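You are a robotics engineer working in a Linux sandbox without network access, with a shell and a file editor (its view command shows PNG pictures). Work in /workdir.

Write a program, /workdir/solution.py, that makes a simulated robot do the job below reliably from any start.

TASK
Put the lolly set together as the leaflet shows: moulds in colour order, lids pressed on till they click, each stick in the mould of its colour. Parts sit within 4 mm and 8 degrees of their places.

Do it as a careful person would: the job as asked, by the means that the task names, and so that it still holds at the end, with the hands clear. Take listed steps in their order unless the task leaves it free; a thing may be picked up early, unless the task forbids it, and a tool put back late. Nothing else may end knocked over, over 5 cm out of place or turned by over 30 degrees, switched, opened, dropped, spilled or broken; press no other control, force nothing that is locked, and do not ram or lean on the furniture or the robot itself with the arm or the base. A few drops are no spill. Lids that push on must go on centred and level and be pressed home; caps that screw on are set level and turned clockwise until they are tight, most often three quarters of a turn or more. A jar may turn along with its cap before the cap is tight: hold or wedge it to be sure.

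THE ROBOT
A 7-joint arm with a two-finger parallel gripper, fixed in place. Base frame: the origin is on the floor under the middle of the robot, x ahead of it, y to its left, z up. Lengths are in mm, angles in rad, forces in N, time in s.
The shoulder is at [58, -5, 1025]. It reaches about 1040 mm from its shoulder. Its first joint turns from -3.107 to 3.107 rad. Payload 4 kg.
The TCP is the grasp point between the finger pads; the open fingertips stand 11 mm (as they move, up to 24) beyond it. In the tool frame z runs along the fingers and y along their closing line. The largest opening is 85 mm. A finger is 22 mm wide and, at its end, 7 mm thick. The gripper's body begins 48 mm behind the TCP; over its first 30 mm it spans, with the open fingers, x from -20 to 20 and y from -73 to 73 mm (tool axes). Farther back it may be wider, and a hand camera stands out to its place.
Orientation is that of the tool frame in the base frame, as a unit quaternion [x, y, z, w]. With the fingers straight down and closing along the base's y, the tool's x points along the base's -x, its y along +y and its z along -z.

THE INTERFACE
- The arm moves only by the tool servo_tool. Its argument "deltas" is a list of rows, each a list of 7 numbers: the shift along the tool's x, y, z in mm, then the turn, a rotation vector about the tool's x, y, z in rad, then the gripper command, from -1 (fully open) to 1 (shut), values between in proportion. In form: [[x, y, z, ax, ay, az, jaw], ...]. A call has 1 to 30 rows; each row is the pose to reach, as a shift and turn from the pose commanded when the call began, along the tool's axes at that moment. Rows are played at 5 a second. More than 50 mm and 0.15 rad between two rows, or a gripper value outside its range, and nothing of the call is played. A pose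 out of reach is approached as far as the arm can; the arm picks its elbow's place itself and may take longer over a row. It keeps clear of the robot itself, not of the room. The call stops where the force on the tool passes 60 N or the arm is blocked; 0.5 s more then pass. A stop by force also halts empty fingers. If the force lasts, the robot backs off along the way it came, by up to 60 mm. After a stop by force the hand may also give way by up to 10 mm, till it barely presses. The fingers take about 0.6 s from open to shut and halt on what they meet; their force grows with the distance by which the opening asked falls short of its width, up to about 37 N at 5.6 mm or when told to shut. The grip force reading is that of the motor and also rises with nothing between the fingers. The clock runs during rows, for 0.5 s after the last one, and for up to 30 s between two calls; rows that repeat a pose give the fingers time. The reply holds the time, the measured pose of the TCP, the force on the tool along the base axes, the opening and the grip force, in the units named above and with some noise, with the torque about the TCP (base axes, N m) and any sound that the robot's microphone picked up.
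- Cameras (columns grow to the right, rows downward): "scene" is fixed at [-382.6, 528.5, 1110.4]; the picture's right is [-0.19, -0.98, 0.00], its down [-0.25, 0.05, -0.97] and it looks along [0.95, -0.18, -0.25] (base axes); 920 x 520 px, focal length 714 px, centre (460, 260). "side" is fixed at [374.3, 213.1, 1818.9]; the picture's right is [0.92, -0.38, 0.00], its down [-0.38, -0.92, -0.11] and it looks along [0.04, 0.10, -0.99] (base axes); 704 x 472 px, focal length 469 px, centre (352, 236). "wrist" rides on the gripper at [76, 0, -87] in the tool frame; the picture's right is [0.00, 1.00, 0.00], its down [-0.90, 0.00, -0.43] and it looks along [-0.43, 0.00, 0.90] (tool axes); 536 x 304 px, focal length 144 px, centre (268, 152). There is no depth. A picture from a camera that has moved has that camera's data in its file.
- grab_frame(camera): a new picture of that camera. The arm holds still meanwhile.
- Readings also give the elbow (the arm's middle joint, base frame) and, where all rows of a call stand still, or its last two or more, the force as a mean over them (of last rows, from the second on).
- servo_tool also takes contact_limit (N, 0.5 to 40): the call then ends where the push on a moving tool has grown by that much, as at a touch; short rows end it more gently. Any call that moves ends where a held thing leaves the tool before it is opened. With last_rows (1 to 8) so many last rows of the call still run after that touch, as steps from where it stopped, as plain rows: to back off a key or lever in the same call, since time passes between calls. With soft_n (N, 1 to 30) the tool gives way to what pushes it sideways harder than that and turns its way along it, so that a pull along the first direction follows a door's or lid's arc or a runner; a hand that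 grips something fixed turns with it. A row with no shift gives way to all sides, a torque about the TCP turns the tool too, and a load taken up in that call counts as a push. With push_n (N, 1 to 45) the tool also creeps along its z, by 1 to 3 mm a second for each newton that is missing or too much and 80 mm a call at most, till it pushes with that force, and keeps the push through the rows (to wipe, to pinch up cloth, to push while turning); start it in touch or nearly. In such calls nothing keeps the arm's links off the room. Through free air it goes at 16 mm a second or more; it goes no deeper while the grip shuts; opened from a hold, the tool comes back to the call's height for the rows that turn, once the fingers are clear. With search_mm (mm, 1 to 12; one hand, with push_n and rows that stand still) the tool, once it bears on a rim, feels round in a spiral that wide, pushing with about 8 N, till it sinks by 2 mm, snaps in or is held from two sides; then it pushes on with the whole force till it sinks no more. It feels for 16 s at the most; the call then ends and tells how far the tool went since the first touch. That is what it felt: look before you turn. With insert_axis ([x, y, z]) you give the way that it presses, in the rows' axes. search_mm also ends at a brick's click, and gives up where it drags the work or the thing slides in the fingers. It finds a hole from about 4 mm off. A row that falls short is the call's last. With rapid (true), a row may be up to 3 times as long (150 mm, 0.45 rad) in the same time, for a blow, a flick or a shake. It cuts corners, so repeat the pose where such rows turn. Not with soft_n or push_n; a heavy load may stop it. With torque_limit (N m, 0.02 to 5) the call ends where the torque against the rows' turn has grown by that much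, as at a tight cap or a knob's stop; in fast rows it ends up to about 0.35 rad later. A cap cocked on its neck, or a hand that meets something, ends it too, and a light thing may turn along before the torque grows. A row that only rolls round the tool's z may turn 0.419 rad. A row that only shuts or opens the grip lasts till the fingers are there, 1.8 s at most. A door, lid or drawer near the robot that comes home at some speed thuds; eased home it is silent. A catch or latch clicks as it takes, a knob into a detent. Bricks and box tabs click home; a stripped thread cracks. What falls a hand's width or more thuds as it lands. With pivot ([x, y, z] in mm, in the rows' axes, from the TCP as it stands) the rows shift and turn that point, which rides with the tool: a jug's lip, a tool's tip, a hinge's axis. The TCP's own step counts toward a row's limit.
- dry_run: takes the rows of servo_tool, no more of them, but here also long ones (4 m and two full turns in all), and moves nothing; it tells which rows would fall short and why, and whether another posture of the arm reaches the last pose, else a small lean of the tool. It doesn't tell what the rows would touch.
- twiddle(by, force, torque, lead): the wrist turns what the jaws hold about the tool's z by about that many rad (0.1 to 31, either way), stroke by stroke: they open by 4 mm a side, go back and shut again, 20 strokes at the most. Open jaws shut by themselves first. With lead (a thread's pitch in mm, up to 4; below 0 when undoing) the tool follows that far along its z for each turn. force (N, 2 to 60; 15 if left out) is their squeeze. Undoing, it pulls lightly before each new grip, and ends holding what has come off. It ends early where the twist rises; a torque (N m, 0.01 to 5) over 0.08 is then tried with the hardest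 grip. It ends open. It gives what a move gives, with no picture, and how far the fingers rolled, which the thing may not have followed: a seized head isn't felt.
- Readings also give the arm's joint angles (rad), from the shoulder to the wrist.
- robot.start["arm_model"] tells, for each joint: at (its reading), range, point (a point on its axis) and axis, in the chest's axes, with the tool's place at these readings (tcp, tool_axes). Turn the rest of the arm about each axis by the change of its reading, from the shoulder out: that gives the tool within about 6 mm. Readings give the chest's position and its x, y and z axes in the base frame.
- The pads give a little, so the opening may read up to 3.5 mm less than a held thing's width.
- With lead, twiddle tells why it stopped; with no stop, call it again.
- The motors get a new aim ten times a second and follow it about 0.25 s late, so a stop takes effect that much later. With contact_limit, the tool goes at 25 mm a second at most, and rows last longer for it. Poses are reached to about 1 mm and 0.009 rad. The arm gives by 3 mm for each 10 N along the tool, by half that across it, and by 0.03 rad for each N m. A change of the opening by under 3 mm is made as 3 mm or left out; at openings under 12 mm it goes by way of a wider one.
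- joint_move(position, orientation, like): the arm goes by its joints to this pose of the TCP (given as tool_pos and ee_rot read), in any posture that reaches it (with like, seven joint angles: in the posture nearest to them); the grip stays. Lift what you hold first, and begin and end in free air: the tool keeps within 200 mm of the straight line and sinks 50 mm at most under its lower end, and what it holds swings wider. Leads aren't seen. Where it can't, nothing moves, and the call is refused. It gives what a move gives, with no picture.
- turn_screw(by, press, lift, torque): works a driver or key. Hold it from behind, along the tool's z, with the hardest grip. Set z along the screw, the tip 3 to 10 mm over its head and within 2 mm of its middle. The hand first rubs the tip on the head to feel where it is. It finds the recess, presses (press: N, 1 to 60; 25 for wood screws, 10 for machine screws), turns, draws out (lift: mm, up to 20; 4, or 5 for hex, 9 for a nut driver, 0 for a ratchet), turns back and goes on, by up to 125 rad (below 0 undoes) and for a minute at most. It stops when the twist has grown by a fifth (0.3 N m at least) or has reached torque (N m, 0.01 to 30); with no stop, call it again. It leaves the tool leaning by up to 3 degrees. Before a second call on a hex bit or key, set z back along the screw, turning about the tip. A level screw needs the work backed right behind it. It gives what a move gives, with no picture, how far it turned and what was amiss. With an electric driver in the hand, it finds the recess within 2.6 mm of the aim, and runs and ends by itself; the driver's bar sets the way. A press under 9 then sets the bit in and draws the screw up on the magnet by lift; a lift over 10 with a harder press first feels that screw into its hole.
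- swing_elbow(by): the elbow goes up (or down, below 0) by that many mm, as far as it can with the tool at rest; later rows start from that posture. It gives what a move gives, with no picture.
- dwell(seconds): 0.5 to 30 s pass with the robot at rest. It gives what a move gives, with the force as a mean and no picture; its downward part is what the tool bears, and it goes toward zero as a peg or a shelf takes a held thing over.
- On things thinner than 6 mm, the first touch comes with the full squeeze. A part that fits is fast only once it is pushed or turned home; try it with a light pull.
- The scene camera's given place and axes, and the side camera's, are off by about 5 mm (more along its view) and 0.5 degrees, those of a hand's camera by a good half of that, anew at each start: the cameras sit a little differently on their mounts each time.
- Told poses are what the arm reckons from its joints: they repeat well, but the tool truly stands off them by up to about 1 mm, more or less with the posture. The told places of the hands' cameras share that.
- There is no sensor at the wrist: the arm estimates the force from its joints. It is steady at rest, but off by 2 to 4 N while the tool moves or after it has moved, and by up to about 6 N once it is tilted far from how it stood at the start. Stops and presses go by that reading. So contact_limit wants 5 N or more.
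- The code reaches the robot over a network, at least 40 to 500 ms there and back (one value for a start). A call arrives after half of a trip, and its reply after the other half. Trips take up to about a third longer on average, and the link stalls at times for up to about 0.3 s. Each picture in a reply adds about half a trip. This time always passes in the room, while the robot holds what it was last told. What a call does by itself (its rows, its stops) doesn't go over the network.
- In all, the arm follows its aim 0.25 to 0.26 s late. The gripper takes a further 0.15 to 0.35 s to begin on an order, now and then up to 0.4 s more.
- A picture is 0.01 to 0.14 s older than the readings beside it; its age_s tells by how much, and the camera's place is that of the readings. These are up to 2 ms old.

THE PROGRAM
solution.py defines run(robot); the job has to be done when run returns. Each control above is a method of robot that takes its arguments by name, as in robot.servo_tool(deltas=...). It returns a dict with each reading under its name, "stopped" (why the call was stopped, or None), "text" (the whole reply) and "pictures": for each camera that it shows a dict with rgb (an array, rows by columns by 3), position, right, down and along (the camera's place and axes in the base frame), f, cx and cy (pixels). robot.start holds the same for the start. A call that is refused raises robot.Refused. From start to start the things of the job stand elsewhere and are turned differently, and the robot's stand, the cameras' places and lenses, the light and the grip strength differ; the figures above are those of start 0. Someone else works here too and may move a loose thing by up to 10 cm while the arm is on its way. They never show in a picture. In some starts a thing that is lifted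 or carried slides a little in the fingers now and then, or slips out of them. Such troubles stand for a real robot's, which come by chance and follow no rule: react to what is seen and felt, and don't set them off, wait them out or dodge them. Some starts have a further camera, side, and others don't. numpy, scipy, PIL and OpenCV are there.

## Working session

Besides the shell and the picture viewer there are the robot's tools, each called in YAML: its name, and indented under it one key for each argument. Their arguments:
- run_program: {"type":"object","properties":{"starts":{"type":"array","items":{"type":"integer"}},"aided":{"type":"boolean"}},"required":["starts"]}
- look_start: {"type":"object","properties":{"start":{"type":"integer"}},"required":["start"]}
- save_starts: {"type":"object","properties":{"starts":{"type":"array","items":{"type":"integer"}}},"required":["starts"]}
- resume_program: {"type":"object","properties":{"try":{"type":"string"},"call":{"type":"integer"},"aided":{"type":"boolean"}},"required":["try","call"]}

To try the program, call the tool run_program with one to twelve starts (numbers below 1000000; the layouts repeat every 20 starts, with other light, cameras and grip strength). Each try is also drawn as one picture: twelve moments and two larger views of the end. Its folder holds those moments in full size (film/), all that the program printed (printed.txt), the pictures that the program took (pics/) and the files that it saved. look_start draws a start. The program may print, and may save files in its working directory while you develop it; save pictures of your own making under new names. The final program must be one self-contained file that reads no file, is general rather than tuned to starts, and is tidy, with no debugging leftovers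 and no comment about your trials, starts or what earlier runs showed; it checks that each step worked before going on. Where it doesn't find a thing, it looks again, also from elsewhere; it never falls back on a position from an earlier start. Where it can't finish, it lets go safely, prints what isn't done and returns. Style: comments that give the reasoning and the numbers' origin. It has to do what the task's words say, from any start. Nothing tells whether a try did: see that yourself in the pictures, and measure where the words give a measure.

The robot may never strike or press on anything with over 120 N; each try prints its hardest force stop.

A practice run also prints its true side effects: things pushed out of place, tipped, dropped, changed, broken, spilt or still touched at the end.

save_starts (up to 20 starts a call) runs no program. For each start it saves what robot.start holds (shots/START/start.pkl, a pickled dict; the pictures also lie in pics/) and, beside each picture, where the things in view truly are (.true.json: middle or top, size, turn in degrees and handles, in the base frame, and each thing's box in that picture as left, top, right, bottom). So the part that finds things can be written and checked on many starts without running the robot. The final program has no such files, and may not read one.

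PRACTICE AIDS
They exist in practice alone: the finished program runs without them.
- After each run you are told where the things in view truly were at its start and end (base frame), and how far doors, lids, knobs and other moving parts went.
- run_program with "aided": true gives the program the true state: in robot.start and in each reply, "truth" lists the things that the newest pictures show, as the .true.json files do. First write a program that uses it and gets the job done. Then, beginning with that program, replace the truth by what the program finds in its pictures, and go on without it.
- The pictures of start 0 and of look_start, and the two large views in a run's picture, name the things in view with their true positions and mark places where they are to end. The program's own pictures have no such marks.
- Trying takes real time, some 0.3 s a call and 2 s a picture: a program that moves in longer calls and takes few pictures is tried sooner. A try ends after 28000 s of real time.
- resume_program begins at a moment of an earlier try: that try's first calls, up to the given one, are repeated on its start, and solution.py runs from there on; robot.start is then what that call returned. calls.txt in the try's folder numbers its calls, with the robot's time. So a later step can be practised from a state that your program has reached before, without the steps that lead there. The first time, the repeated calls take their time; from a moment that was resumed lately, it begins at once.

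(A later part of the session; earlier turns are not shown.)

```bash
cd /workdir && ls && wc -l src/*.py && cat dev_tail.py && cat src/a_geom.py src/b_shapes.py
```

```text
cal.pkl
cl.py
crop.py
crp.py
dev.py
dev_tail.py
dumps
ed.py
ex1.py
ex2.py
ex3.py
ex4.py
ex5.py
ex6.py
ex7.py
ex8.py
g_plan_rake.bak
lg.py
lib0.py
or.pkl
pic.py
pics
replay.py
res.py
runs
scenes
sheet.py
shots
side.pkl
sol014.py
solution.py
src
src_018
start0
summ.py
t_ab.py
t_all.py
t_cal.py
t_cal2.py
t_cal3.py
t_cal4.py
t_col.py
t_ct.py
t_d.py
t_dim.py
t_dim2.py
t_dim3.py
t_dim4.py
t_drop.py
t_dump.py
t_find.py
t_fl.py
t_hm.py
t_ih.py
t_j.py
t_lid.py
t_or.py
t_ortho.py
t_p2.py
t_p3.py
t_plan.py
t_rm.py
t_s2.py
t_s3.py
t_s4.py
t_side.py
t_sl.py
t_survey.py
t_tab.py
t_tab2.py
t_ud.py
t_x.py
v
    91 src/a_geom.py
   149 src/b_shapes.py
   203 src/c_vision.py
   209 src/d_arm.py
   296 src/e_find.py
   437 src/f_scene.py
   436 src/g_plan.py
   444 src/h_job.py
  2265 total


import pickle as _pk, time as _tm
_L=[]; _N=[0]
def LOG(*a):
    def f(x):
        if isinstance(x,Fit): return 'sup %.2f seen %.0f x %s'%(x.support,x.seen,np.array2string(x.x,precision=2,suppress_small=True,max_line_width=200))
        if isinstance(x,np.ndarray): return np.array2string(x,precision=1,suppress_small=True)
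        return str(x)
    _L.append('%d '%_N[0]+' '.join(map(f,a)))
    if a[0]=='trouble' and not isinstance(a[1],Trouble):
        import traceback; _L.append(traceback.format_exc()); print(traceback.format_exc()[-600:])
class _Rec:
    def __init__(s, r): s.r=r; s.start=r.start; s.Refused=r.Refused; s.log=[('start',{},r.start)]
    def __getattr__(s, n):
        f=getattr(s.r,n)
        def g(**k):
            rep=f(**k); s.log.append((n,k,rep)); _N[0]+=1
            extra=[l for l in rep['text'].splitlines() if l.startswith('heard')]
            if rep['stopped'] and 'force' not in rep['stopped'] or extra: LOG('  reply',rep['stopped'],extra)
            return rep
        return g
_run=run
def run(robot):
    rec=_Rec(robot)
    try: _run(rec)
    finally:
        open('log.txt','w').write('\n'.join(_L)+'\n'); _pk.dump(rec.log,open('log.pkl','wb'))
from collections import namedtuple
from contextlib import suppress
from copy import copy
from functools import lru_cache
from itertools import product

import cv2
import numpy as np
from scipy import fft, ndimage
from scipy.spatial import ConvexHull
from scipy.spatial.transform import Rotation

# ----------------------------------------------------------------------------
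# Poses: 4 x 4 matrices, in mm and rad
# ----------------------------------------------------------------------------

UP = np.array([0.0, 0.0, 1.0])
norm = np.linalg.norm


def pose(rot=None, pos=(0, 0, 0)):
    out = np.eye(4)
    if rot is not None:
        out[:3, :3] = rot
    out[:3, 3] = pos
    return out


def shift(x, y, z):
    return pose(pos=(x, y, z))


def turn(x, y, z):
    return pose(cv2.Rodrigues(np.array([x, y, z], float))[0])


def nudge(six):
    """The pose made of a shift (first three) and a rotation vector (last three)."""
    return pose(cv2.Rodrigues(np.array(six[3:6], float))[0], six[:3])


def rotvec(a):
    return Rotation.from_matrix(a[:3, :3]).as_rotvec()


def inverse(a):
    return pose(a[:3, :3].T, -a[:3, :3].T @ a[:3, 3])


def carry(a, points):
    return np.asarray(points, float) @ a[:3, :3].T + a[:3, 3]


def raised(a, height):
    return shift(0, 0, height) @ a


def at_height(a, height):
    return raised(a, height - a[2, 3])


def wrap(angle):
    return (angle + np.pi) % (2 * np.pi) - np.pi


def yaw_of(a):
    return np.arctan2(a[1, 0], a[0, 0])


def tilt_of(a):
    return np.arccos(np.clip(a[2, 2], -1, 1))


def flat_pose(x, y, z, yaw):
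    return shift(x, y, z) @ turn(0, 0, yaw)


HALF_TURN = turn(0, 0, np.pi)
UPTURN = turn(0, np.pi, 0)


def hand_pose(pos, heading, lean=(0, 0, 0)):
    """Fingers down with the camera looking toward `heading`, then leaned (base axes)."""
    return shift(*pos) @ turn(*lean) @ turn(0, 0, heading) @ UPTURN


def heading_and_lean(tool):
    """The reverse of hand_pose."""
    axis = np.cross(-UP, tool[:3, 2])
    lean = axis / max(norm(axis), 1e-9) * np.arctan2(norm(axis), -tool[2, 2])
    return yaw_of(turn(*-lean) @ tool @ UPTURN), lean


# ----------------------------------------------------------------------------
# Shapes. Sizes are measured from close pictures of the set and of the hand.
# A part's origin is its middle, x is its thin way, y its wide way, z up.
# ----------------------------------------------------------------------------

def box(x, y, z):
    """Corners of the box with these three (low, high) ranges."""
    return np.array([(a, b, c) for a in x for b in y for c in z], float)


def both(half):
    return (-half, half)


def ring(half_x, half_y, radius, z):
    """A level rectangle with rounded corners."""
    points = []
    for k, (sx, sy) in enumerate(((1, 1), (-1, 1), (-1, -1), (1, -1))):
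        for angle in np.pi / 2 * (k + np.array([0, 0.5, 1] if radius else [0])):
            points.append((sx * (half_x - radius) + radius * np.cos(angle),
                           sy * (half_y - radius) + radius * np.sin(angle), z))
    return np.array(points)


class Solid:
    """A convex body: its corners, face planes, and edges with both faces' normals."""

    def __init__(self, *corners):
        self.corners = np.vstack(corners)
        hull = ConvexHull(self.corners)
        self.planes = np.unique(hull.equations.round(4), axis=0)
        self.middle = self.corners.mean(0)
        self.radius = norm(self.corners - self.middle, axis=1).max()
        self.low, self.high = self.corners.min(0), self.corners.max(0)
        self.triangles = self.corners[hull.simplices]
        self.edges = []
        for face, neighbours in enumerate(hull.neighbors):
            for opposite, other in enumerate(neighbours):
                one, two = hull.equations[face, :3], hull.equations[other, :3]
                if other > face and one @ two < 0.999:
                    self.edges.append((*np.delete(self.triangles[face], opposite, 0), one, two))

    def distance(self, points):
        """Signed distance; a little short beyond edges, which errs on the safe side."""
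        return (points @ self.planes[:, :3].T + self.planes[:, 3]).max(-1)

    def hides(self, eye, points):
        """Whether the sight line from the eye to each point runs through the body."""
        gap = self.planes[:, :3] @ eye + self.planes[:, 3] + 0.15  # its own edges stay in sight
        rate = (points - eye) @ self.planes[:, :3].T
        meet = -gap / np.where(abs(rate) < 1e-9, 1e-9, rate)
        enter = np.where(rate < 0, meet, 0).max(1)
        return enter < np.minimum(np.where(rate >= 0, meet, 1).min(1), 1)

    def skin(self, spacing):
        """Points spread over the surface, corners and edges first."""
        points = [self.corners]
        for a, b, _, _ in self.edges:
            points.append(np.linspace(a, b, int(norm(b - a) / spacing) + 2))
        for a, b, c in self.triangles:
            n = int(max(norm(b - a), norm(c - a)) / spacing) + 2
            points.append([a + (b - a) * i / n + (c - a) * j / n for i in range(n) for j in range(n - i)])
        points = np.vstack(points)
        keep = np.unique(np.round(points / spacing), axis=0, return_index=True)[1]
        return np.vstack([self.corners, points[keep]])


class Shape:
    """Convex bodies, and points along their edges for matching with pictures.
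    Marks are closed outlines (points, normal) on a face whose inside looks dark."""

    def __init__(self, solids, marks=(), spacing=3.0, creases=True):
        self.solids = solids
        self.corners = np.vstack([s.corners for s in solids])
        self.radius = norm(self.corners, axis=1).max()
        self.hull = Solid(self.corners)
        self.skin = np.vstack([s.skin(min(1.4 * spacing, 15)) for s in solids])
        lines = [(a, b, one, two, s.middle, creases and one @ two < 0.3, False)
                 for s in solids for a, b, one, two in s.edges]
        for outline, normal in marks:
            lines += [(a, b, normal, normal, outline.mean(0), True, True)
                      for a, b in zip(outline, np.roll(outline, 1, 0))]
        rows = []
        for a, b, *rest in lines:
            count = int(round(norm(b - a) / spacing))
            rows += [(a + (b - a) * (k + 0.5) / count, (b - a) / norm(b - a), *rest) for k in range(count)]
        (self.points, self.along, self.face1, self.face2, self.inside,
         self.crease, self.mark) = (np.array(column) for column in zip(*rows))

    def distance(self, points):
        return np.min([s.distance(points) for s in self.solids], axis=0)


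def stick_shape():
    handle = Solid(*[ring(5.6 - inset, 9.6 - inset, 3 - 0.6 * inset, z)
                     for inset, z in ((1.5, 52.5), (0, 49.5), (0, 10.5), (1.5, 7.5))])
    blade = Solid(box(both(1.4), both(5), (-48.5, 7.5)), box(both(1.4), both(2), (-52.5, 7.5)))
    return Shape([handle, blade], spacing=2.5, creases=False)


def rack_shape():
    plates = [box(both(135), both(34), (31.4, 33)), box(both(135), both(39.5), (-33, -24.5))]
    plates += [box((side * 135, side * 133.4), both(34), (-24.5, 31.4)) for side in (-1, 1)]
    holes = [(ring(11.6, 23.7, 0, 33) + [PITCH * k, 0, 0], UP) for k in range(-2, 3)]
    return Shape([Solid(plate) for plate in plates], holes, spacing=6.0)


PITCH = 52.0
RACK = rack_shape()
MOULD = Shape([Solid(ring(11.8, 23.8, 4, 45), ring(8, 20, 4, -45))],
              [(ring(9.7, 21.7, 1.9, 45), UP)], creases=False)
LID = Shape([Solid(box(both(14.65), both(26.63), both(6.8)))], [(ring(1.9, 6.1, 0, 6.8), UP)], spacing=2.5)
STICK = stick_shape()

# Fixed things, with their origin on the table top. The leaflet's is the middle of
# its lower edge; it is an A3 sheet that leans back by 30 degrees, toward its y.
MAT = Shape([Solid(box(both(154), both(124), (0, 8)))], spacing=8.0)
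HOLDER = Shape([Solid(box(both(117.5), both(29.5), (0, 20)))],
               [(ring(9.5, 21.5, 0, 20) + [47 * k, 0, 0], UP) for k in range(-2, 3)], spacing=6.0)
BLOCK = Shape([Solid(box(both(118), both(12.5), (0, 38)))], spacing=8.0)
LEAFLET = Shape([Solid(box(both(212), (0, 400), (0, 1)), box(both(212), (150, 400), (1, 262)))], spacing=30.0)


def fingertip(width):
    """How far the fingertips stand beyond the TCP: they swing on 57 mm links."""
    return 23.9 - 0.94 * (57.15 - np.sqrt(57.15 ** 2 - (width / 2 - 5) ** 2))


@lru_cache(maxsize=None)
def hand_solids(width):
    """The hand in the tool frame. The first two bodies are the pads."""
    half, tip = width / 2, fingertip(width)
    side = [
        np.vstack([box(both(11), (half, half + 7.5), (tip - 38, tip - 3)),
                   box(both(8), (half, half + 7.5), (tip - 3, tip))]),
        box(both(8), (half + 7, half + 14.5), (tip - 45, tip - 6)),
        np.vstack([box(both(15), (half + 1, half + 15), (tip - 39, tip - 50)),
                   box(both(15), (half + 20, half + 35), (tip - 47, tip - 55)),
                   box(both(19.5), (8, 63 + 0.3 * half), (-62, -100)),
                   box(both(19.5), (half - 2, half + 10), (tip - 52, tip - 60))])]
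    bodies = [corners * [1, s, 1] for corners in side for s in (1, -1)]
    bodies += [np.vstack([box(both(19), both(23), (-48, -50)), box(both(22), both(45), (-82, -100))]),
               np.vstack([ring(30, 42, 25, -92), ring(41, 41, 40, -100), ring(48, 48, 47, -340)]),
               box((-55, -20), both(20), (-128, -80)),     # a housing opposite the camera
               box((20, 104), both(19), (-132, -80)),      # the hand camera on its bracket
               box((20, 88), both(48), (-195, -148))]      # the arm's own camera housing
    return [Solid(corners) for corners in bodies]
```

```bash
cd /workdir && cat src/c_vision.py src/d_arm.py
```

```text
# ----------------------------------------------------------------------------
# Pictures of the hand camera, and matching shapes to them
# ----------------------------------------------------------------------------

# Left to right in the leaflet, with the rack's dark badge at the front.
COLOURS = ("red", "orange", "yellow", "green", "blue")
# Hue range (degrees) and least saturation.
HUES = {"red": (-20, 15, 0.42), "orange": (15, 38, 0.36), "yellow": (41, 68, 0.36),
        "green": (80, 150, 0.28), "blue": (200, 235, 0.36)}
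GREY, WOOD, HAND = 5, 6, 7


def white_balance(rgb):
    """Gains that make the many near-grey things of the room grey."""
    pixels, gain = rgb[::2, ::2].reshape(-1, 3).astype(float), np.ones(3)
    pixels = pixels[(pixels.max(1) > 80) & (pixels.max(1) < 245)]
    for limit in (0.25, 0.15, 0.1, 0.07):
        now = pixels * gain
        mean = pixels[np.ptp(now, axis=1) < limit * now.max(1)].mean(0)
        gain = mean.mean() / mean
    return gain


def camera_pose(picture):
    return pose(np.array([picture[axis] for axis in ("right", "down", "along")]).T, picture["position"])


class View:
    """One picture, each pixel labelled. `mount` is the camera's pose on the tool,
    and `load` are the bodies of what the hand holds."""

    def __init__(self, picture, gain, tool, width, mount, load):
        self.tool = tool
        self.focal, self.centre = picture["f"], np.array([picture["cx"], picture["cy"]]) - 0.5
        rgb = (picture["rgb"] * gain).astype(np.float32)
        self.size = np.array(rgb.shape[1::-1])
        self.whiteness = np.log(rgb.min(2) + 10)
        smooth = cv2.GaussianBlur(rgb, (0, 0), 0.6)
        # Brightness, red against green, yellow against blue.
        self.tones = smooth @ np.array([[0.58, 0.71, 0.41], [0.58, -0.71, 0.41], [0.58, 0, -0.82]], np.float32)
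        hue, saturation, value = cv2.split(cv2.cvtColor(smooth / 255, cv2.COLOR_RGB2HSV))
        hue = (hue + 30) % 360 - 30
        self.label = np.full(hue.shape, GREY, np.uint8)
        self.label[(hue > 15) & (hue < 50) & (saturation > 0.17)] = WOOD
        for index, colour in enumerate(COLOURS):
            low, high, least = HUES[colour]
            if colour == "orange":  # the nearer its hue is to the wood's 34, the more it must exceed the wood's 0.43
                least = np.maximum(least, 0.55 + 0.02 * (hue - 34))
            self.label[(hue >= low) & (hue < high) & (saturation > least) & (value * saturation > 0.06)] = index
        self.fingers = hand_solids(round(width * 2) / 2)[:7]  # the rest is behind the camera
        self.hand = self.fingers + load
        self.set_mount(mount)

    def set_mount(self, mount):
        self.eye = self.tool @ mount
        self.back = inverse(self.eye)
        covered = cv2.dilate(self.cover(carry(self.tool, solid.corners) for solid in self.hand), np.ones((5, 5)))
        self.framed = np.pad(np.where(covered, np.uint8(HAND), self.label), 1, constant_values=HAND)

    def cover(self, corner_sets):
        """A mask of the pixels that these convex bodies take up."""
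        mask = np.zeros(self.label.shape, np.uint8)
        for corners in corner_sets:
            cv2.fillConvexPoly(mask, cv2.convexHull(np.round(self.pixels(corners)).astype(np.int32)), 1)
        return mask

    def project(self, local):
        return local[..., :2] / np.maximum(local[..., 2:], 5.0) * self.focal + self.centre

    def pixels(self, points):
        return self.project(carry(self.back, points))

    def labels(self, points):
        """The label at each point's pixel; HAND where the hand or the frame hides it."""
        uv = np.clip(np.round(self.pixels(points)), -1, self.size).astype(np.int32) + 1
        return self.framed[uv[..., 1], uv[..., 0]]

    def shade(self, points, others, share):
        """The middling whiteness at the points, or nan if less than that share is in sight."""
        seen = (self.labels(points) != HAND) & ~hidden(self.eye[:3, 3], points, others)
        return np.median(sample(self.whiteness, self.pixels(points[None, seen]))) if seen.mean() > share else np.nan

    def on_plane(self, uv, height):
        """Where the pixels' sight lines meet a level plane."""
        rays = np.c_[(np.asarray(uv) - self.centre) / self.focal, np.ones(len(uv))] @ self.eye[:3, :3].T
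        return self.eye[:3, 3] + rays * ((height - self.eye[2, 3]) / np.minimum(rays[:, 2:], -1e-3))


def sample(image, uv, how=cv2.INTER_LINEAR):
    return cv2.remap(image, uv.astype(np.float32), None, how, borderMode=cv2.BORDER_REPLICATE)


def hidden(eye, points, bodies):
    """Which points are behind any of the (pose, solids) bodies."""
    result = np.zeros(len(points), bool)
    if not len(points):
        return result
    middle = points.mean(0)
    spread, ray = norm(points - middle, axis=1).max(), middle - eye
    for place, solids in bodies:
        back = inverse(place)
        for solid in solids:
            centre = carry(place, solid.middle) - eye
            nearest = ray * np.clip(centre @ ray / (ray @ ray), 0, 1)
            if norm(centre - nearest) < solid.radius + spread:
                result |= solid.hides(carry(back, eye), carry(back, points))
    return result


def find_edges(shape, label, view, place, others, reach):
    """For each edge point in sight, the likeliest edge across it within `reach` pixels.
    Returns the points, their image normals, the edges' pixels, strengths and weights."""
    eye = view.eye[:3, 3]
    sight = carry(inverse(place), eye) - shape.points
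    sight /= norm(sight, axis=1)[:, None]
    one, two = (sight * shape.face1).sum(1), (sight * shape.face2).sum(1)
    outline = one * two < 0
    index = np.flatnonzero(outline | (shape.crease & (np.minimum(one, two) > 0.15)))
    local = view.back @ place
    uv = view.project(carry(local, shape.points[index]))
    keep = ((uv > 3) & (uv < view.size - 4)).all(1) & (carry(local, shape.points[index])[:, 2] > 25)
    keep &= ~hidden(eye, carry(place, shape.points[index]),
                    [(place, shape.solids), (view.tool, view.hand), *others])
    index, uv = index[keep], uv[keep]
    if len(index) < 3:
        return None
    along = view.project(carry(local, shape.points[index] + shape.along[index])) - uv
    scale = np.maximum(norm(along, axis=1), 1e-6)
    along /= scale[:, None]
    normal = along[:, ::-1] * [1, -1]
    normal *= np.where(((uv - view.project(carry(local, shape.inside[index]))) * normal).sum(1) < 0, -1, 1)[:, None]

    steps = np.arange(-np.ceil(reach) - 2, np.ceil(reach) + 2.1, 0.5)
    line = uv[:, None] + normal[:, None] * steps[:, None]
    profile = sum(sample(view.tones, line + along[:, None] * side) for side in (-1, 0, 1)) / 3
    slope = profile[:, 2:] - profile[:, :-2]
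    coloured, mark = label < GREY, shape.mark[index, None]
    # Shadows and highlights hug a coloured thing's outline, so go mostly by colour there.
    strength = norm(slope * [0.4 if coloured else 1, 1.5, 1.5], axis=2)
    strength = np.where(mark, np.maximum(slope[..., 0], 0), strength)
    own = (sample(view.label, line, cv2.INTER_NEAREST) == label).astype(float)
    inner = (own[:, :-6] + own[:, 1:-5]) / 2
    outer = (own[:, 6:] + own[:, 5:-1]) / 2
    gate = 0.2 + 0.8 * inner * (np.where(mark, 1, 1 - outer) if coloured else 1)
    left, middle, right = strength[:, 1:-3], strength[:, 2:-2], strength[:, 3:-1]
    steps = steps[3:-3]
    merit = np.where((middle >= left) & (middle > right), np.sqrt(middle) * gate, 0) * np.exp(-(steps / reach) ** 2)
    best = np.arange(len(index)), merit.argmax(1)
    bend = np.minimum(left[best] - 2 * middle[best] + right[best], -1e-6)
    offset = steps[best[1]] + 0.25 * np.clip((left[best] - right[best]) / bend, -1, 1)
    # Grain gives slopes up to about 4 grey levels a pixel; 14 is a plain edge.
    firm = np.clip((middle[best] - 4) / 10, 0, 1) * gate[best] * (merit[best] > 0)
    return shape.points[index], normal, uv + normal * offset[:, None], firm, np.minimum(scale, 1.0)


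class Fit:
    """Moves a shape until its edges lie on those of the pictures.

    `place(x, view)` gives the shape's pose for the numbers x, which start at 0 and
    are expected within `spread`. `support` is the share of edges that were met.
    """

    def __init__(self, shape, label, views, place, spread, others=(), reaches=(4, 3, 2, 1.5, 1.2)):
        spread = np.array(spread, float)
        self.x, self.support, self.seen, self.sigma = np.zeros(len(spread)), 0.0, 0.0, spread
        for reach in reaches:
            found = [(v, find_edges(shape, label, v, place(self.x, v), others, reach)) for v in views]
            found = [(v, edges) for v, edges in found if edges]
            if not found:
                return
            firm, weight = (np.concatenate([edges[k] for _, edges in found]) for k in (3, 4))

            def misses(x):
                return np.concatenate([
                    ((v.project(carry(v.back @ place(x, v), points)) - target) * normal).sum(1)
                    for v, (points, normal, target, _, _) in found])

            miss = misses(self.x)
            slopes = np.array([(misses(self.x + step) - miss) * 100 for step in np.diag(spread / 100)]).T
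            move = np.zeros(len(spread))
            for width in (reach, reach / 2, reach / 3):
                # Neighbouring points err together, so each counts as good to 0.7 pixel only.
                trust = firm * weight / (1 + ((miss + slopes @ move) / width) ** 2) ** 2 / 0.7 ** 2
                normal_matrix = slopes.T @ (slopes * trust[:, None]) + np.eye(len(spread))
                move = -np.linalg.solve(normal_matrix, slopes.T @ (trust * miss) + self.x / spread)
            self.x = self.x + move * spread
            self.miss = miss + slopes @ move
            self.seen = weight.sum()
            self.support = (firm * weight * np.exp(-(self.miss / 0.8) ** 2)).sum() / self.seen
            self.sigma = np.sqrt(np.diag(np.linalg.inv(normal_matrix))) * spread


def fit_pose(shape, label, views, start, spread, others=(), reaches=(4, 3, 2, 1.5, 1.2)):
    """Fit a thing at rest. `spread` is (sideways, height, tilt, yaw), in the base's axes."""
    def place(x, _=None):
        return shift(*start[:3, 3]) @ nudge(x) @ pose(start[:3, :3])

    side, height, tilt, yaw = spread
    fit = Fit(shape, label, views, place, (side, side, height, tilt, tilt, yaw), others, reaches)
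    fit.pose = place(fit.x)
    return fit


# ----------------------------------------------------------------------------
# The arm
# ----------------------------------------------------------------------------

class Trouble(Exception):
    """A step did not go as planned; the caller looks again and tries anew."""


class Kinematics:
    """The arm with its elbow up, which is how it likes to stand."""

    def __init__(self, start):
        model = start["arm_model"]
        points = np.array(model["point"], float)
        self.shoulder = np.array(start["chest position"]) + [*points[0, :2], points[1, 2]]
        self.upper = norm(points[3] - points[1])
        self.fore = norm(points[5] - points[3])
        self.hand = norm(np.array(model["tcp"]) - points[5])

    def bearing(self, pos):
        return np.arctan2(pos[..., 1] - self.shoulder[1], pos[..., 0] - self.shoulder[0])

    def around(self, bearing, radius, z):
        return np.array([self.shoulder[0] + radius * np.cos(bearing),
                         self.shoulder[1] + radius * np.sin(bearing), z])

    def stance(self, pos, lean):
        """The hand at pos, leaning outward, with the camera on its far side."""
        bearing = self.bearing(pos)
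        return hand_pose(pos, bearing + np.pi, np.array([np.sin(bearing), -np.cos(bearing), 0]) * lean)

    def posture(self, tools):
        """For one pose or many: the length left to stretch, and the last three joints
        (the forearm's twist, the wrist's bend, the hand's roll)."""
        fingers = tools[..., :3, 2]
        wrist = tools[..., :3, 3] - self.hand * fingers - self.shoulder
        span, level = norm(wrist, axis=-1), norm(wrist[..., :2], axis=-1)
        at_wrist = np.arccos(np.clip(
            (self.fore ** 2 + span ** 2 - self.upper ** 2) / (2 * self.fore * span), -1, 1))
        slope = (np.arctan2(wrist[..., 2], level) - at_wrist)[..., None]
        outward = wrist * [1, 1, 0] / level[..., None]
        forearm = outward * np.cos(slope) + UP * np.sin(slope)
        under = outward * np.sin(slope) - UP * np.cos(slope)
        twist = np.arctan2((fingers * np.cross(UP, outward)).sum(-1), (fingers * under).sum(-1))
        bend = np.arccos(np.clip((forearm * fingers).sum(-1), -1, 1))
        hinge = np.cross(fingers, forearm)
        roll = -np.arctan2((hinge * tools[..., :3, 0]).sum(-1), (hinge * tools[..., :3, 1]).sum(-1))
        return self.upper + self.fore - span, abs(twist), bend, roll

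    def reaches(self, tools):
        """The wrist bends to 2.04 rad and rolls to 3.05; keep off both, off the tightly
        folded elbow, and off the straight wrist, where the arm may flip over."""
        slack, twist, bend, roll = self.posture(tools)
        return ((slack > 10) & (slack < 420) & (bend > 0.4 + 0.15 * twist) & (bend < 1.95)
                & (twist < 1.45) & (abs(roll) < 2.65 - 0.5 * twist))

    def within_reach(self, tool):
        """The pose, drawn in, pushed out or leaned back as far as the arm needs it."""
        for _ in range(100):
            slack, twist, bend, _ = self.posture(tool)
            bearing = self.bearing(tool[:3, 3])
            outward = np.array([np.cos(bearing), np.sin(bearing), 0])
            if not 7 < slack < 440 or bend > 1.97:
                tool = shift(*outward * (3 if slack >= 440 else -3)) @ tool
            elif bend < 0.36 + 0.15 * twist or twist > 1.5:
                tool = pose(turn(*np.cross(UP, outward) * 0.02)[:3, :3] @ tool[:3, :3], tool[:3, 3])
            else:
                break
        return tool


def jaw_command(width):
    """Opening against command, as the gripper's own readings give it."""
    return float(np.interp(width, [0, 8.3, 17.3, 30.1, 41.9, 64.0, 85.1],
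                           [1, 0.8, 0.6, 0.3, 0, -0.5, -1]))


def between(start, end, step=35.0, angle=0.13):
    """Even steps from start (left out) to end; the rows' limits are 50 mm and 0.15 rad."""
    delta = inverse(start) @ end
    six = np.r_[delta[:3, 3], rotvec(delta)]
    count = int(max(norm(six[:3]) / step, norm(six[3:]) / angle) - 1e-6) + 1
    return [start @ nudge(six * k / count) for k in range(1, count + 1)]


class Arm:
    """Absolute moves on top of servo_tool, whose rows count from the commanded pose.
    `at` is the measured pose and `aim` the best guess at the commanded one."""

    def __init__(self, robot):
        self.robot = robot
        self.kin = Kinematics(robot.start)
        self.heard = ""
        self.take(robot.start)
        self.aim = self.at.copy()
        self.jaw = jaw_command(self.width)

    def take(self, reply):
        self.reply = reply
        self.at = pose(Rotation.from_quat(reply["ee_rot"]).as_matrix(), reply["tool_pos"])
        self.width = reply["gripper_width"]
        self.force = np.array(reply.get("mean force", reply["force"]), float)
        self.listen(reply)

    def listen(self, reply):
        self.heard += "".join(line for line in reply.get("text", "").splitlines() if line.startswith("heard"))

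    def play(self, poses, **options):
        """Run through the poses; returns why the arm stopped early, or None."""
        poses = list(poses)
        while poses:
            back, rows = inverse(self.aim), []
            for target in poses[:30]:
                step = back @ target
                if rows and norm(rotvec(step)) > 2.8:  # a rotation vector flips at pi
                    break
                rows.append([*step[:3, 3], *rotvec(step), self.jaw])
            self.take(self.robot.servo_tool(deltas=np.array(rows).tolist(), **options))
            line, poses = [self.aim] + poses[:len(rows)], poses[len(rows):]
            why = self.reply["stopped"] or ("out of reach" if "out of reach" in self.reply["text"] else None)
            if why:
                self.aim = self.stop_on(line) if "row's line" in why else self.at.copy()
                return why
            self.aim = line[-1]
        return None

    def stop_on(self, line):
        """After a touch the commanded pose lies on the rows' line, beside the tool."""
        fine = [p for a, b in zip(line, line[1:]) for p in between(a, b, 0.2, 0.01)]
        return min(fine, key=lambda p: norm(p[:3, 3] - self.at[:3, 3]))

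    def fly(self, poses):
        """A move through free air, at whose end the arm stands still."""
        why = self.play(poses + poses[-1:])
        if why:
            raise Trouble(f"the arm stopped on its way: {why}")
        # Friction leaves the tool about 0.4 mm off its aim at random. What is left
        # over after several moves is an error in the guess, and is taken out of it.
        off = inverse(self.aim) @ self.at
        share = 0.3 if norm(off[:3, 3]) < 2 and norm(rotvec(off)) < 0.015 else 1.0
        self.aim = self.aim @ nudge(np.r_[off[:3, 3], rotvec(off)] * share)

    def line(self, target, step=25.0):
        self.fly(between(self.aim, target, step))

    def feel(self, target, step=4.0, limit=6.0):
        """Toward the target until something pushes back; tells whether it did."""
        why = self.play(between(self.aim, target, step), contact_limit=limit)
        if why and "force" not in why:
            raise Trouble(f"the arm stopped: {why}")
        return bool(why)

    def set_jaw(self, width):
        self.jaw = jaw_command(width)
        self.play([self.aim])

    def across(self, start, end, bulge=0.0, step=35.0):
        """Poses from start to end, both included, bent aside by the bulge. The hand turns
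        the way round that the last joint allows."""
        kin = self.kin
        (head0, lean0), (head1, lean1) = heading_and_lean(start), heading_and_lean(end)
        roll0, roll1 = kin.posture(start)[3], kin.posture(end)[3]
        joint = self.reply["joint angles"][6]
        if abs(joint) > 2.5:  # near its ends only the joint itself tells which end it is
            roll0 = joint + wrap(roll0 - joint)
        rough = roll1 - roll0 + wrap(kin.bearing(end[:3, 3]) - kin.bearing(start[:3, 3]))
        swing = rough + wrap(head1 - head0 - rough)
        length = norm((end - start)[:2, 3]) + 2 * norm(bulge)
        count = int(max(length / step, np.hypot(swing, norm(lean1 - lean0)) / 0.13)) + 1
        return [hand_pose(start[:3, 3] * (1 - s) + end[:3, 3] * s + bulge * min(1, 4 * s, 4 - 4 * s),
                          head0 + swing * s, lean0 * (1 - s) + lean1 * s) for s in np.arange(count + 1) / count]

    def path(self, stations, heights):
        """Rows through the stations at those heights, going straight up and down at the ends."""
        level = [at_height(tool, height) for tool, height in zip(stations, heights)]
        poses = stations[:1]
        for corner in level + stations[-1:]:
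            for here in between(poses[-1], corner, 35.0, 0.145) if not np.allclose(poses[-1], corner) else ():
                poses = poses + between(poses[-1], self.kin.within_reach(here), 45.0, 0.145)
        return poses[1:] or stations[-1:]

    def fly_high(self, end, height):
        """For ways high above everything, which need no check."""
        stations = self.across(self.aim, end)
        self.fly(self.path(stations, [height] * len(stations)))
        self.raise_elbow()

    def raise_elbow(self):
        """Left to itself the elbow drifts aside, move by move, till the arm flips over."""
        wrist = self.at[:3, 3] - self.kin.hand * self.at[:3, 2]
        aside = np.cross(UP, wrist - self.kin.shoulder)
        if abs((self.reply["elbow"] - self.kin.shoulder) @ aside) > 70 * norm(aside):
            self.take(self.robot.swing_elbow(by=300))
            LOG('elbow', np.array(self.reply["joint angles"]), (inverse(self.aim) @ self.at)[:3, 3])
            self.aim = self.at.copy()

    def flipped(self):
        """Whether shoulder or wrist are bent the other way than Kinematics reckons."""
        joints = self.reply["joint angles"]
        return joints[5] < 0 or abs(joints[2]) > 2

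    def unflip(self, tool):
        like = [self.kin.bearing(tool[:3, 3]), 0.3, 0.0, 1.5, 0.0, *self.kin.posture(tool)[2:]]
        self.take(self.robot.joint_move(position=tool[:3, 3].tolist(), like=[float(angle) for angle in like],
                                        orientation=Rotation.from_matrix(tool[:3, :3]).as_quat().tolist()))
        LOG('unflip', np.array(self.reply["joint angles"]))
        self.aim = self.at.copy()
```

```bash
cd /workdir && cat src/e_find.py
```

```text
# ----------------------------------------------------------------------------
# Finding things from several pictures, with no idea yet of where they are
# ----------------------------------------------------------------------------

class Thing:
    def __init__(self, name, shape, label=GREY, place=None):
        self.name, self.shape, self.label, self.pose = name, shape, label, place
        self.hole = None  # the hole of the rack, once the part is home there
        self.clicked = False

    def distance(self, points):
        return self.shape.distance(carry(inverse(self.pose), points))

    def corners(self):
        return carry(self.pose, self.shape.corners)


def first(pair):
    return pair[0]


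def middling(values):
    """The median of those that are known, else 0."""
    known = [value for value in values if np.isfinite(value)]
    return np.median(known) if known else 0.0


def largest_patch(mask):
    patches = ndimage.label(mask)[0]
    return mask & (patches == np.bincount(patches.ravel(), mask.ravel()).argmax())


def bodies(things):
    return [(thing.pose, thing.shape.solids) for thing in things]


def intrudes(shape, place, others):
    """Whether a thing at that place would be inside another, so that the find is false.
    Rack, holder and block have holes for their own kind of part."""
    points = carry(place, shape.skin)
    for other in others:
        if shape is LID and other.shape is RACK:
            gaps = RACK.hull.distance(carry(inverse(other.pose), points))
        elif other.shape in (MOULD, STICK) or shape is LID:
            gaps = other.distance(points)
        else:
            continue
        if (gaps < -2.5).mean() > 0.08:
            return True
    return False


def table_height(views, kin, bearing, top):
    """The level plane on which the pictures agree best about what is wood."""
    turns, radii = np.meshgrid(bearing + np.linspace(-0.9, 0.9, 120), np.linspace(300, 900, 80))
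    scores = {}
    for z in np.arange(top - 600, top - 120, 4.0):
        labels = [v.labels(kin.around(turns, radii, z + 0 * radii).transpose(1, 2, 0)) for v in views]
        pairs = [((a == WOOD) & (b != HAND), (b == WOOD) & (a != HAND)) for a, b in zip(labels, labels[1:])]
        scores[z] = sum((a & b).sum() for a, b in pairs) / (sum((a | b).sum() for a, b in pairs) + 100)
    return max(scores, key=scores.get)


class Plan:
    """The table as seen from straight above, pieced together from the pictures.
    Where one of the `screens` stands in a picture's way, that picture does not count."""

    STEP = 2.5

    def __init__(self, views, area, screens=()):
        self.views = views
        self.screens = [carry(thing.pose, solid.corners) for thing in screens for solid in thing.shape.solids]
        spans = [np.arange(area[:, k].min(), area[:, k].max(), self.STEP) for k in (0, 1)]
        self.xy = np.stack(np.meshgrid(*spans, indexing="ij"), -1)

    def level(self, z):
        return np.dstack([self.xy, np.full(self.xy.shape[:2], z)])

    def blend(self, z, feature):
        """The mean of feature(view, points) at that height; nearer pictures count more."""
        points, total, weights = self.level(z), 0, 0
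        screens = [np.maximum(corners, [-np.inf, -np.inf, z]) for corners in self.screens if corners[:, 2].max() > z + 5]
        for view in self.views:
            seen = (view.labels(points) != HAND) & (sample(view.cover(screens), view.pixels(points)) == 0)
            weight = seen * (300 / norm(points - view.eye[:3, 3], axis=2)) ** 3
            total, weights = total + weight * feature(view, points), weights + weight
        return total / (weights + 1e-4)

    def wood(self, z):
        """From 1 on bare wood to -1 off it; 0 where no picture shows the place."""
        return self.blend(z, lambda view, points: 2.0 * (view.labels(points) == WOOD) - 1)

    def edges(self, z):
        """Edges as complex numbers at twice their normal's angle, so that dark-to-light
        and light-to-dark add up (the rack is shiny) while grain and clutter cancel."""
        def feature(view, points):
            along_x, along_y = np.gradient(sample(view.tones, view.pixels(points)), axis=(0, 1))
            slope = along_x + 1j * along_y
            return (slope ** 2).sum(2) / ((abs(slope) ** 2).sum(2) + 6.0 ** 2)
        return ndimage.gaussian_filter(self.blend(z, feature), 0.8)

    def matches(self, image, points, weights, yaws, z, count=1, apart=20.0, spin=0):
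        """The best (score, pose) of a pattern of weighted points, turned and shifted."""
        size = [fft.next_fast_len(n + int(abs(points).max() * 1.5 / self.STEP)) for n in image.shape]
        spectrum = fft.fft2(image.astype(np.complex64), size)
        best, best_yaw = np.full(image.shape, -np.inf), np.zeros(image.shape)
        for yaw in yaws:
            cells = np.round(points[:, :2] @ turn(0, 0, yaw)[:2, :2].T / self.STEP).astype(int)
            kernel = np.zeros(size, np.complex64)
            np.add.at(kernel, tuple(cells.T), weights * np.exp(1j * spin * yaw))
            score = fft.ifft2(spectrum * fft.fft2(kernel).conj()).real[:image.shape[0], :image.shape[1]]
            best_yaw[score > best] = yaw
            best = np.maximum(best, score)
        found = []
        for _ in range(count):
            cell = np.unravel_index(best.argmax(), best.shape)
            found.append((best[cell], flat_pose(*self.xy[cell], z, best_yaw[cell])))
            best[norm(self.xy - self.xy[cell], axis=2) < apart] = -np.inf
        return found

    def outline(self, shape, z, count=1, apart=20.0, within=1.0):
        """Places where the edges of the shape's top show, its origin being at height z."""
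        top = shape.points[:, 2].max()
        upper = shape.points[:, 2] > top - 0.1
        weights = -(shape.along[upper] @ [1, 1j, 0]) ** 2 / upper.sum()
        return self.matches(self.edges(z + top) * within, shape.points[upper], weights,
                            np.arange(0, np.pi, 0.045 if shape.radius > 50 else 0.1), z, count, apart, spin=2)

    def patch(self, image, solid, rim, yaws, z, count=1, apart=20.0):
        """Places where the image is higher under the solid than on a rim around it."""
        span = np.arange(-solid.radius - rim, solid.radius + rim, self.STEP / 2)
        points = np.stack(np.meshgrid(span, span, [0.0]), -1).reshape(-1, 3) + solid.middle
        gap = solid.distance(points)
        inner, outer = (gap < 0) & (gap > -4 * rim), (gap > 1) & (gap < rim)
        keep = inner | outer
        weights = inner / inner.sum() - outer / outer.sum()
        return self.matches(image, points[keep], weights[keep], yaws, z, count, apart)


def nearest_views(views, place, count=4):
    """The closest pictures that have this place in frame."""
    showing = [v for v in views if v.labels(place[:3, 3]) != HAND]
    return sorted(showing, key=lambda v: norm(v.eye[:3, 3] - place[:3, 3]))[:count]


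def best_fit(shape, label, views, guesses, others):
    """Fits each guess with all six freedoms, and polishes the one that meets most edges."""
    near = nearest_views(views, guesses[0])
    fits = [fit_pose(shape, label, near, guess, (6, 5, 0.12, 0.15), others, (4, 3, 2)) for guess in guesses]
    best = max(fits, key=lambda fit: fit.support)
    return fit_pose(shape, label, near, best.pose, (3, 3, 0.06, 0.06), others, (2, 1.5, 1.2))


def find_leaflet(plan, wood, table, toward):
    """Its lower edge is the one straight line of that length with wood before it and
    beside it, and none behind it. It faces the robot, give or take 0.8 rad."""
    x, y = (a.ravel() for a in np.meshgrid(np.arange(-232, 233, 2.0), np.arange(-21, 44, 2.0)))
    sheet, front = (abs(x) < 210) & (y > 0), (abs(x) < 210) & (y < 0)
    sides = (abs(x) > 212) & (y < 20)
    weights = 0.35 * front / front.sum() + 0.2 * sides / sides.sum() - 0.45 * sheet / sheet.sum()
    return plan.matches(wood, np.c_[x, y], weights, toward - np.pi / 2 + np.arange(-0.8, 0.8, 0.025), table)[0]


def lid_spots(plan, height, allowed):
    """Places where a lid may lie with its middle at about that height. Right way up it is
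    whiter than its surroundings; upside down it is grey, and only its outline tells."""
    white = plan.blend(height + 7, lambda view, points: sample(view.whiteness, view.pixels(points)))
    within = allowed(plan.level(height + 7)) & (white > 1)
    white = np.where(within, white - middling(white[within][::7]), 0)
    patches = plan.patch(white, LID.solids[0], 7, np.arange(0, np.pi, 0.13), height, 16, 24.0)
    outlines = sorted((match for up in (-4, 4) for match in plan.outline(LID, height + up, 6, 24.0, within)),
                      key=first, reverse=True)
    patches = [place for score, place in patches if score > 0.1]
    return patches[:6] + [place for score, place in outlines[:8] if score > 0.25] + patches[6:]


def right_side_up(place, views, others):
    """A lid's outline is the same both ways up. Its closed side is evenly bright; on its
    hollow side the rim and the middle stand out from the shaded band between them."""
    votes = []
    for view, side in product(nearest_views(views, place), (1, -1)):
        sight = carry(inverse(place), view.eye[:3, 3])
        if side * sight[2] > 0.35 * norm(sight):
            rings = [carry(place, ring(14.65 - inset, 26.63 - inset, 0, side * 6.8)) for inset in (2, 4.5, 10)]
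            rim, band, middle = (view.shade(np.linspace(a, np.roll(a, 1, 0), 12).reshape(-1, 3), others, 0.3)
                                 for a in rings)
            # Grain and sharpening make up to 7 per cent; from close by the hollow makes over 20.
            limit = np.interp(norm(sight), (170, 260), (0.15, 0.07))
            votes.append(side * (abs(rim - band) + abs(middle - band) - limit))
    LOG('side', place[:3, 3], np.array(votes) * 100)
    return place @ UPTURN if middling(votes) > 0 else place


class Silhouette:
    """The blots of one colour that lie on some points, to judge poses by."""

    def __init__(self, views, label, points, radius, others):
        self.windows = []
        middle = points.mean(0)
        for view in views:
            uv = np.round(view.pixels(points)[view.labels(points) == label]).astype(int)
            if not len(uv):
                continue
            frame = view.pixels(middle + box(*[both(radius)] * 3))
            low, high = (np.clip(corner, 0, view.size).astype(int) for corner in (frame.min(0), frame.max(0) + 1))
            window = np.s_[low[1]:high[1], low[0]:high[0]]
            labels = view.framed[1:-1, 1:-1]
            blots = ndimage.label(labels == label)[0]
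            blot = np.isin(blots[window], blots[uv[:, 1], uv[:, 0]])
            # The hand hides the part; the rack or a part of another colour does so half of the time.
            screen = (labels[window] < GREY).astype(np.uint8)
            for other in others:
                if other.shape is RACK:
                    outline = view.pixels(other.corners()) - low
                    cv2.fillConvexPoly(screen, cv2.convexHull(outline.astype(np.int32)), 1)
            counted = np.select([labels[window] == HAND, (screen > 0) & ~blot], [0, 0.4], 1)
            if blot.any():
                self.windows.append((view, low, blot, blot.sum(), counted))

    def overlap(self, shape, place):
        """Intersection over union, as a mean over the pictures."""
        total = 0.0
        for view, corner, blot, area, counted in self.windows:
            drawn, local = np.zeros(blot.shape, np.uint8), view.back @ place
            for solid in shape.solids:
                outline = (view.project(carry(local, solid.corners)) - corner) * 8
                cv2.fillConvexPoly(drawn, cv2.convexHull(outline.astype(np.int32)), 1, shift=3)
            common = np.count_nonzero(drawn & blot)
            total += common / (counted[drawn > 0].sum() + area - common)
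        return total / max(len(self.windows), 2)


class ColourSpace:
    """For each small cell above the table, how many pictures show it in each colour."""

    def __init__(self, plan, table, allowed):
        self.views, self.table = plan.views, table
        self.points = np.stack([plan.level(z)[::2, ::2] for z in table + np.arange(3, 170, 5)], 2)
        self.hits = np.zeros((len(COLOURS), *self.points.shape[:3]), np.uint8)
        self.misses = np.zeros(self.points.shape[:3], np.uint8)
        for view in plan.views:
            labels = view.labels(self.points)
            self.misses += (labels == GREY) | (labels == WOOD)
            self.hits += labels == np.arange(len(COLOURS))[:, None, None, None]
        self.allowed = allowed(self.points)

    def find(self, part, others):
        """A list with the best fit of the mould or stick, or an empty one."""
        hits = self.hits[part.label]
        clusters = ndimage.label((hits >= 2) & (hits > 2 * self.misses) & self.allowed)[0]
        fits = []
        for index in np.argsort(-np.bincount(clusters.ravel(), hits.ravel())[1:])[:4]:
            cloud = self.points[clusters == index + 1]
            for other in others:
                if other.label == part.label:
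                    cloud = cloud[other.distance(cloud) > 12]
            guesses = self.guesses(part, cloud, others) if len(cloud) >= 12 else []
            top = max(map(first, guesses), default=0)
            if top > 0.45:
                close = [place for score, place in guesses if score > top - 0.1]
                fit = best_fit(part.shape, part.label, self.views, close, bodies(others))
                if not intrudes(part.shape, fit.pose, others):
                    fits.append((top + fit.support, fit))
        return [fit for _, fit in sorted(fits, key=first)[-1:]]

    def guesses(self, part, cloud, others):
        """Tries the part standing, upside down, lying and aslant, in many turns each.
        Each round moves the guesses in finer steps and drops the worse half."""
        shape, middle = part.shape, cloud.mean(0)
        blots = Silhouette(nearest_views(self.views, shift(*middle), 5), part.label, cloud, 70, others)
        longest = np.linalg.svd(cloud - middle, full_matrices=False)[2][0]
        slant = turn(0, 0, np.arctan2(longest[1], longest[0])) @ turn(0, np.arccos(longest[2]), 0)

        def scored(place):
            # Things don't sink into the table, and seldom rest on more than a mat.
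            gap = carry(place, shape.corners)[:, 2].min() - self.table
            return blots.overlap(shape, place) - 0.06 * (gap > 16) - 0.03 * max(-gap - 4, 0), place

        pool = []
        for angle in np.arange(12) * np.pi / 12:
            spin = turn(0, 0, angle)
            lying = [spin @ spin @ turn(*axis * np.pi / 2) for axis in np.eye(3)[:2]]
            for way in [spin, UPTURN @ spin, slant @ spin, slant @ UPTURN @ spin] + lying:
                place = shift(*middle) @ way @ shift(*-shape.solids[0].middle)
                rest = raised(place, self.table + 4 - carry(place, shape.corners)[:, 2].min())
                pool.append(max(scored(place), scored(rest), key=first))
        for step, keep in ((8, 40), (4, 18), (2, 8)):
            pool = sorted(pool, key=first, reverse=True)[:keep]
            if pool[0][0] < 0.5 - step / 25:  # the wrong size altogether
                return []
            for move in np.vstack([np.eye(4), -np.eye(4)] * 2) * [step, step, step, step / 40]:
                swing = shift(*middle) @ flat_pose(*move) @ shift(*-middle)
                pool = [max(guess, scored(swing @ guess[1]), key=first) for guess in pool]
        return pool
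```

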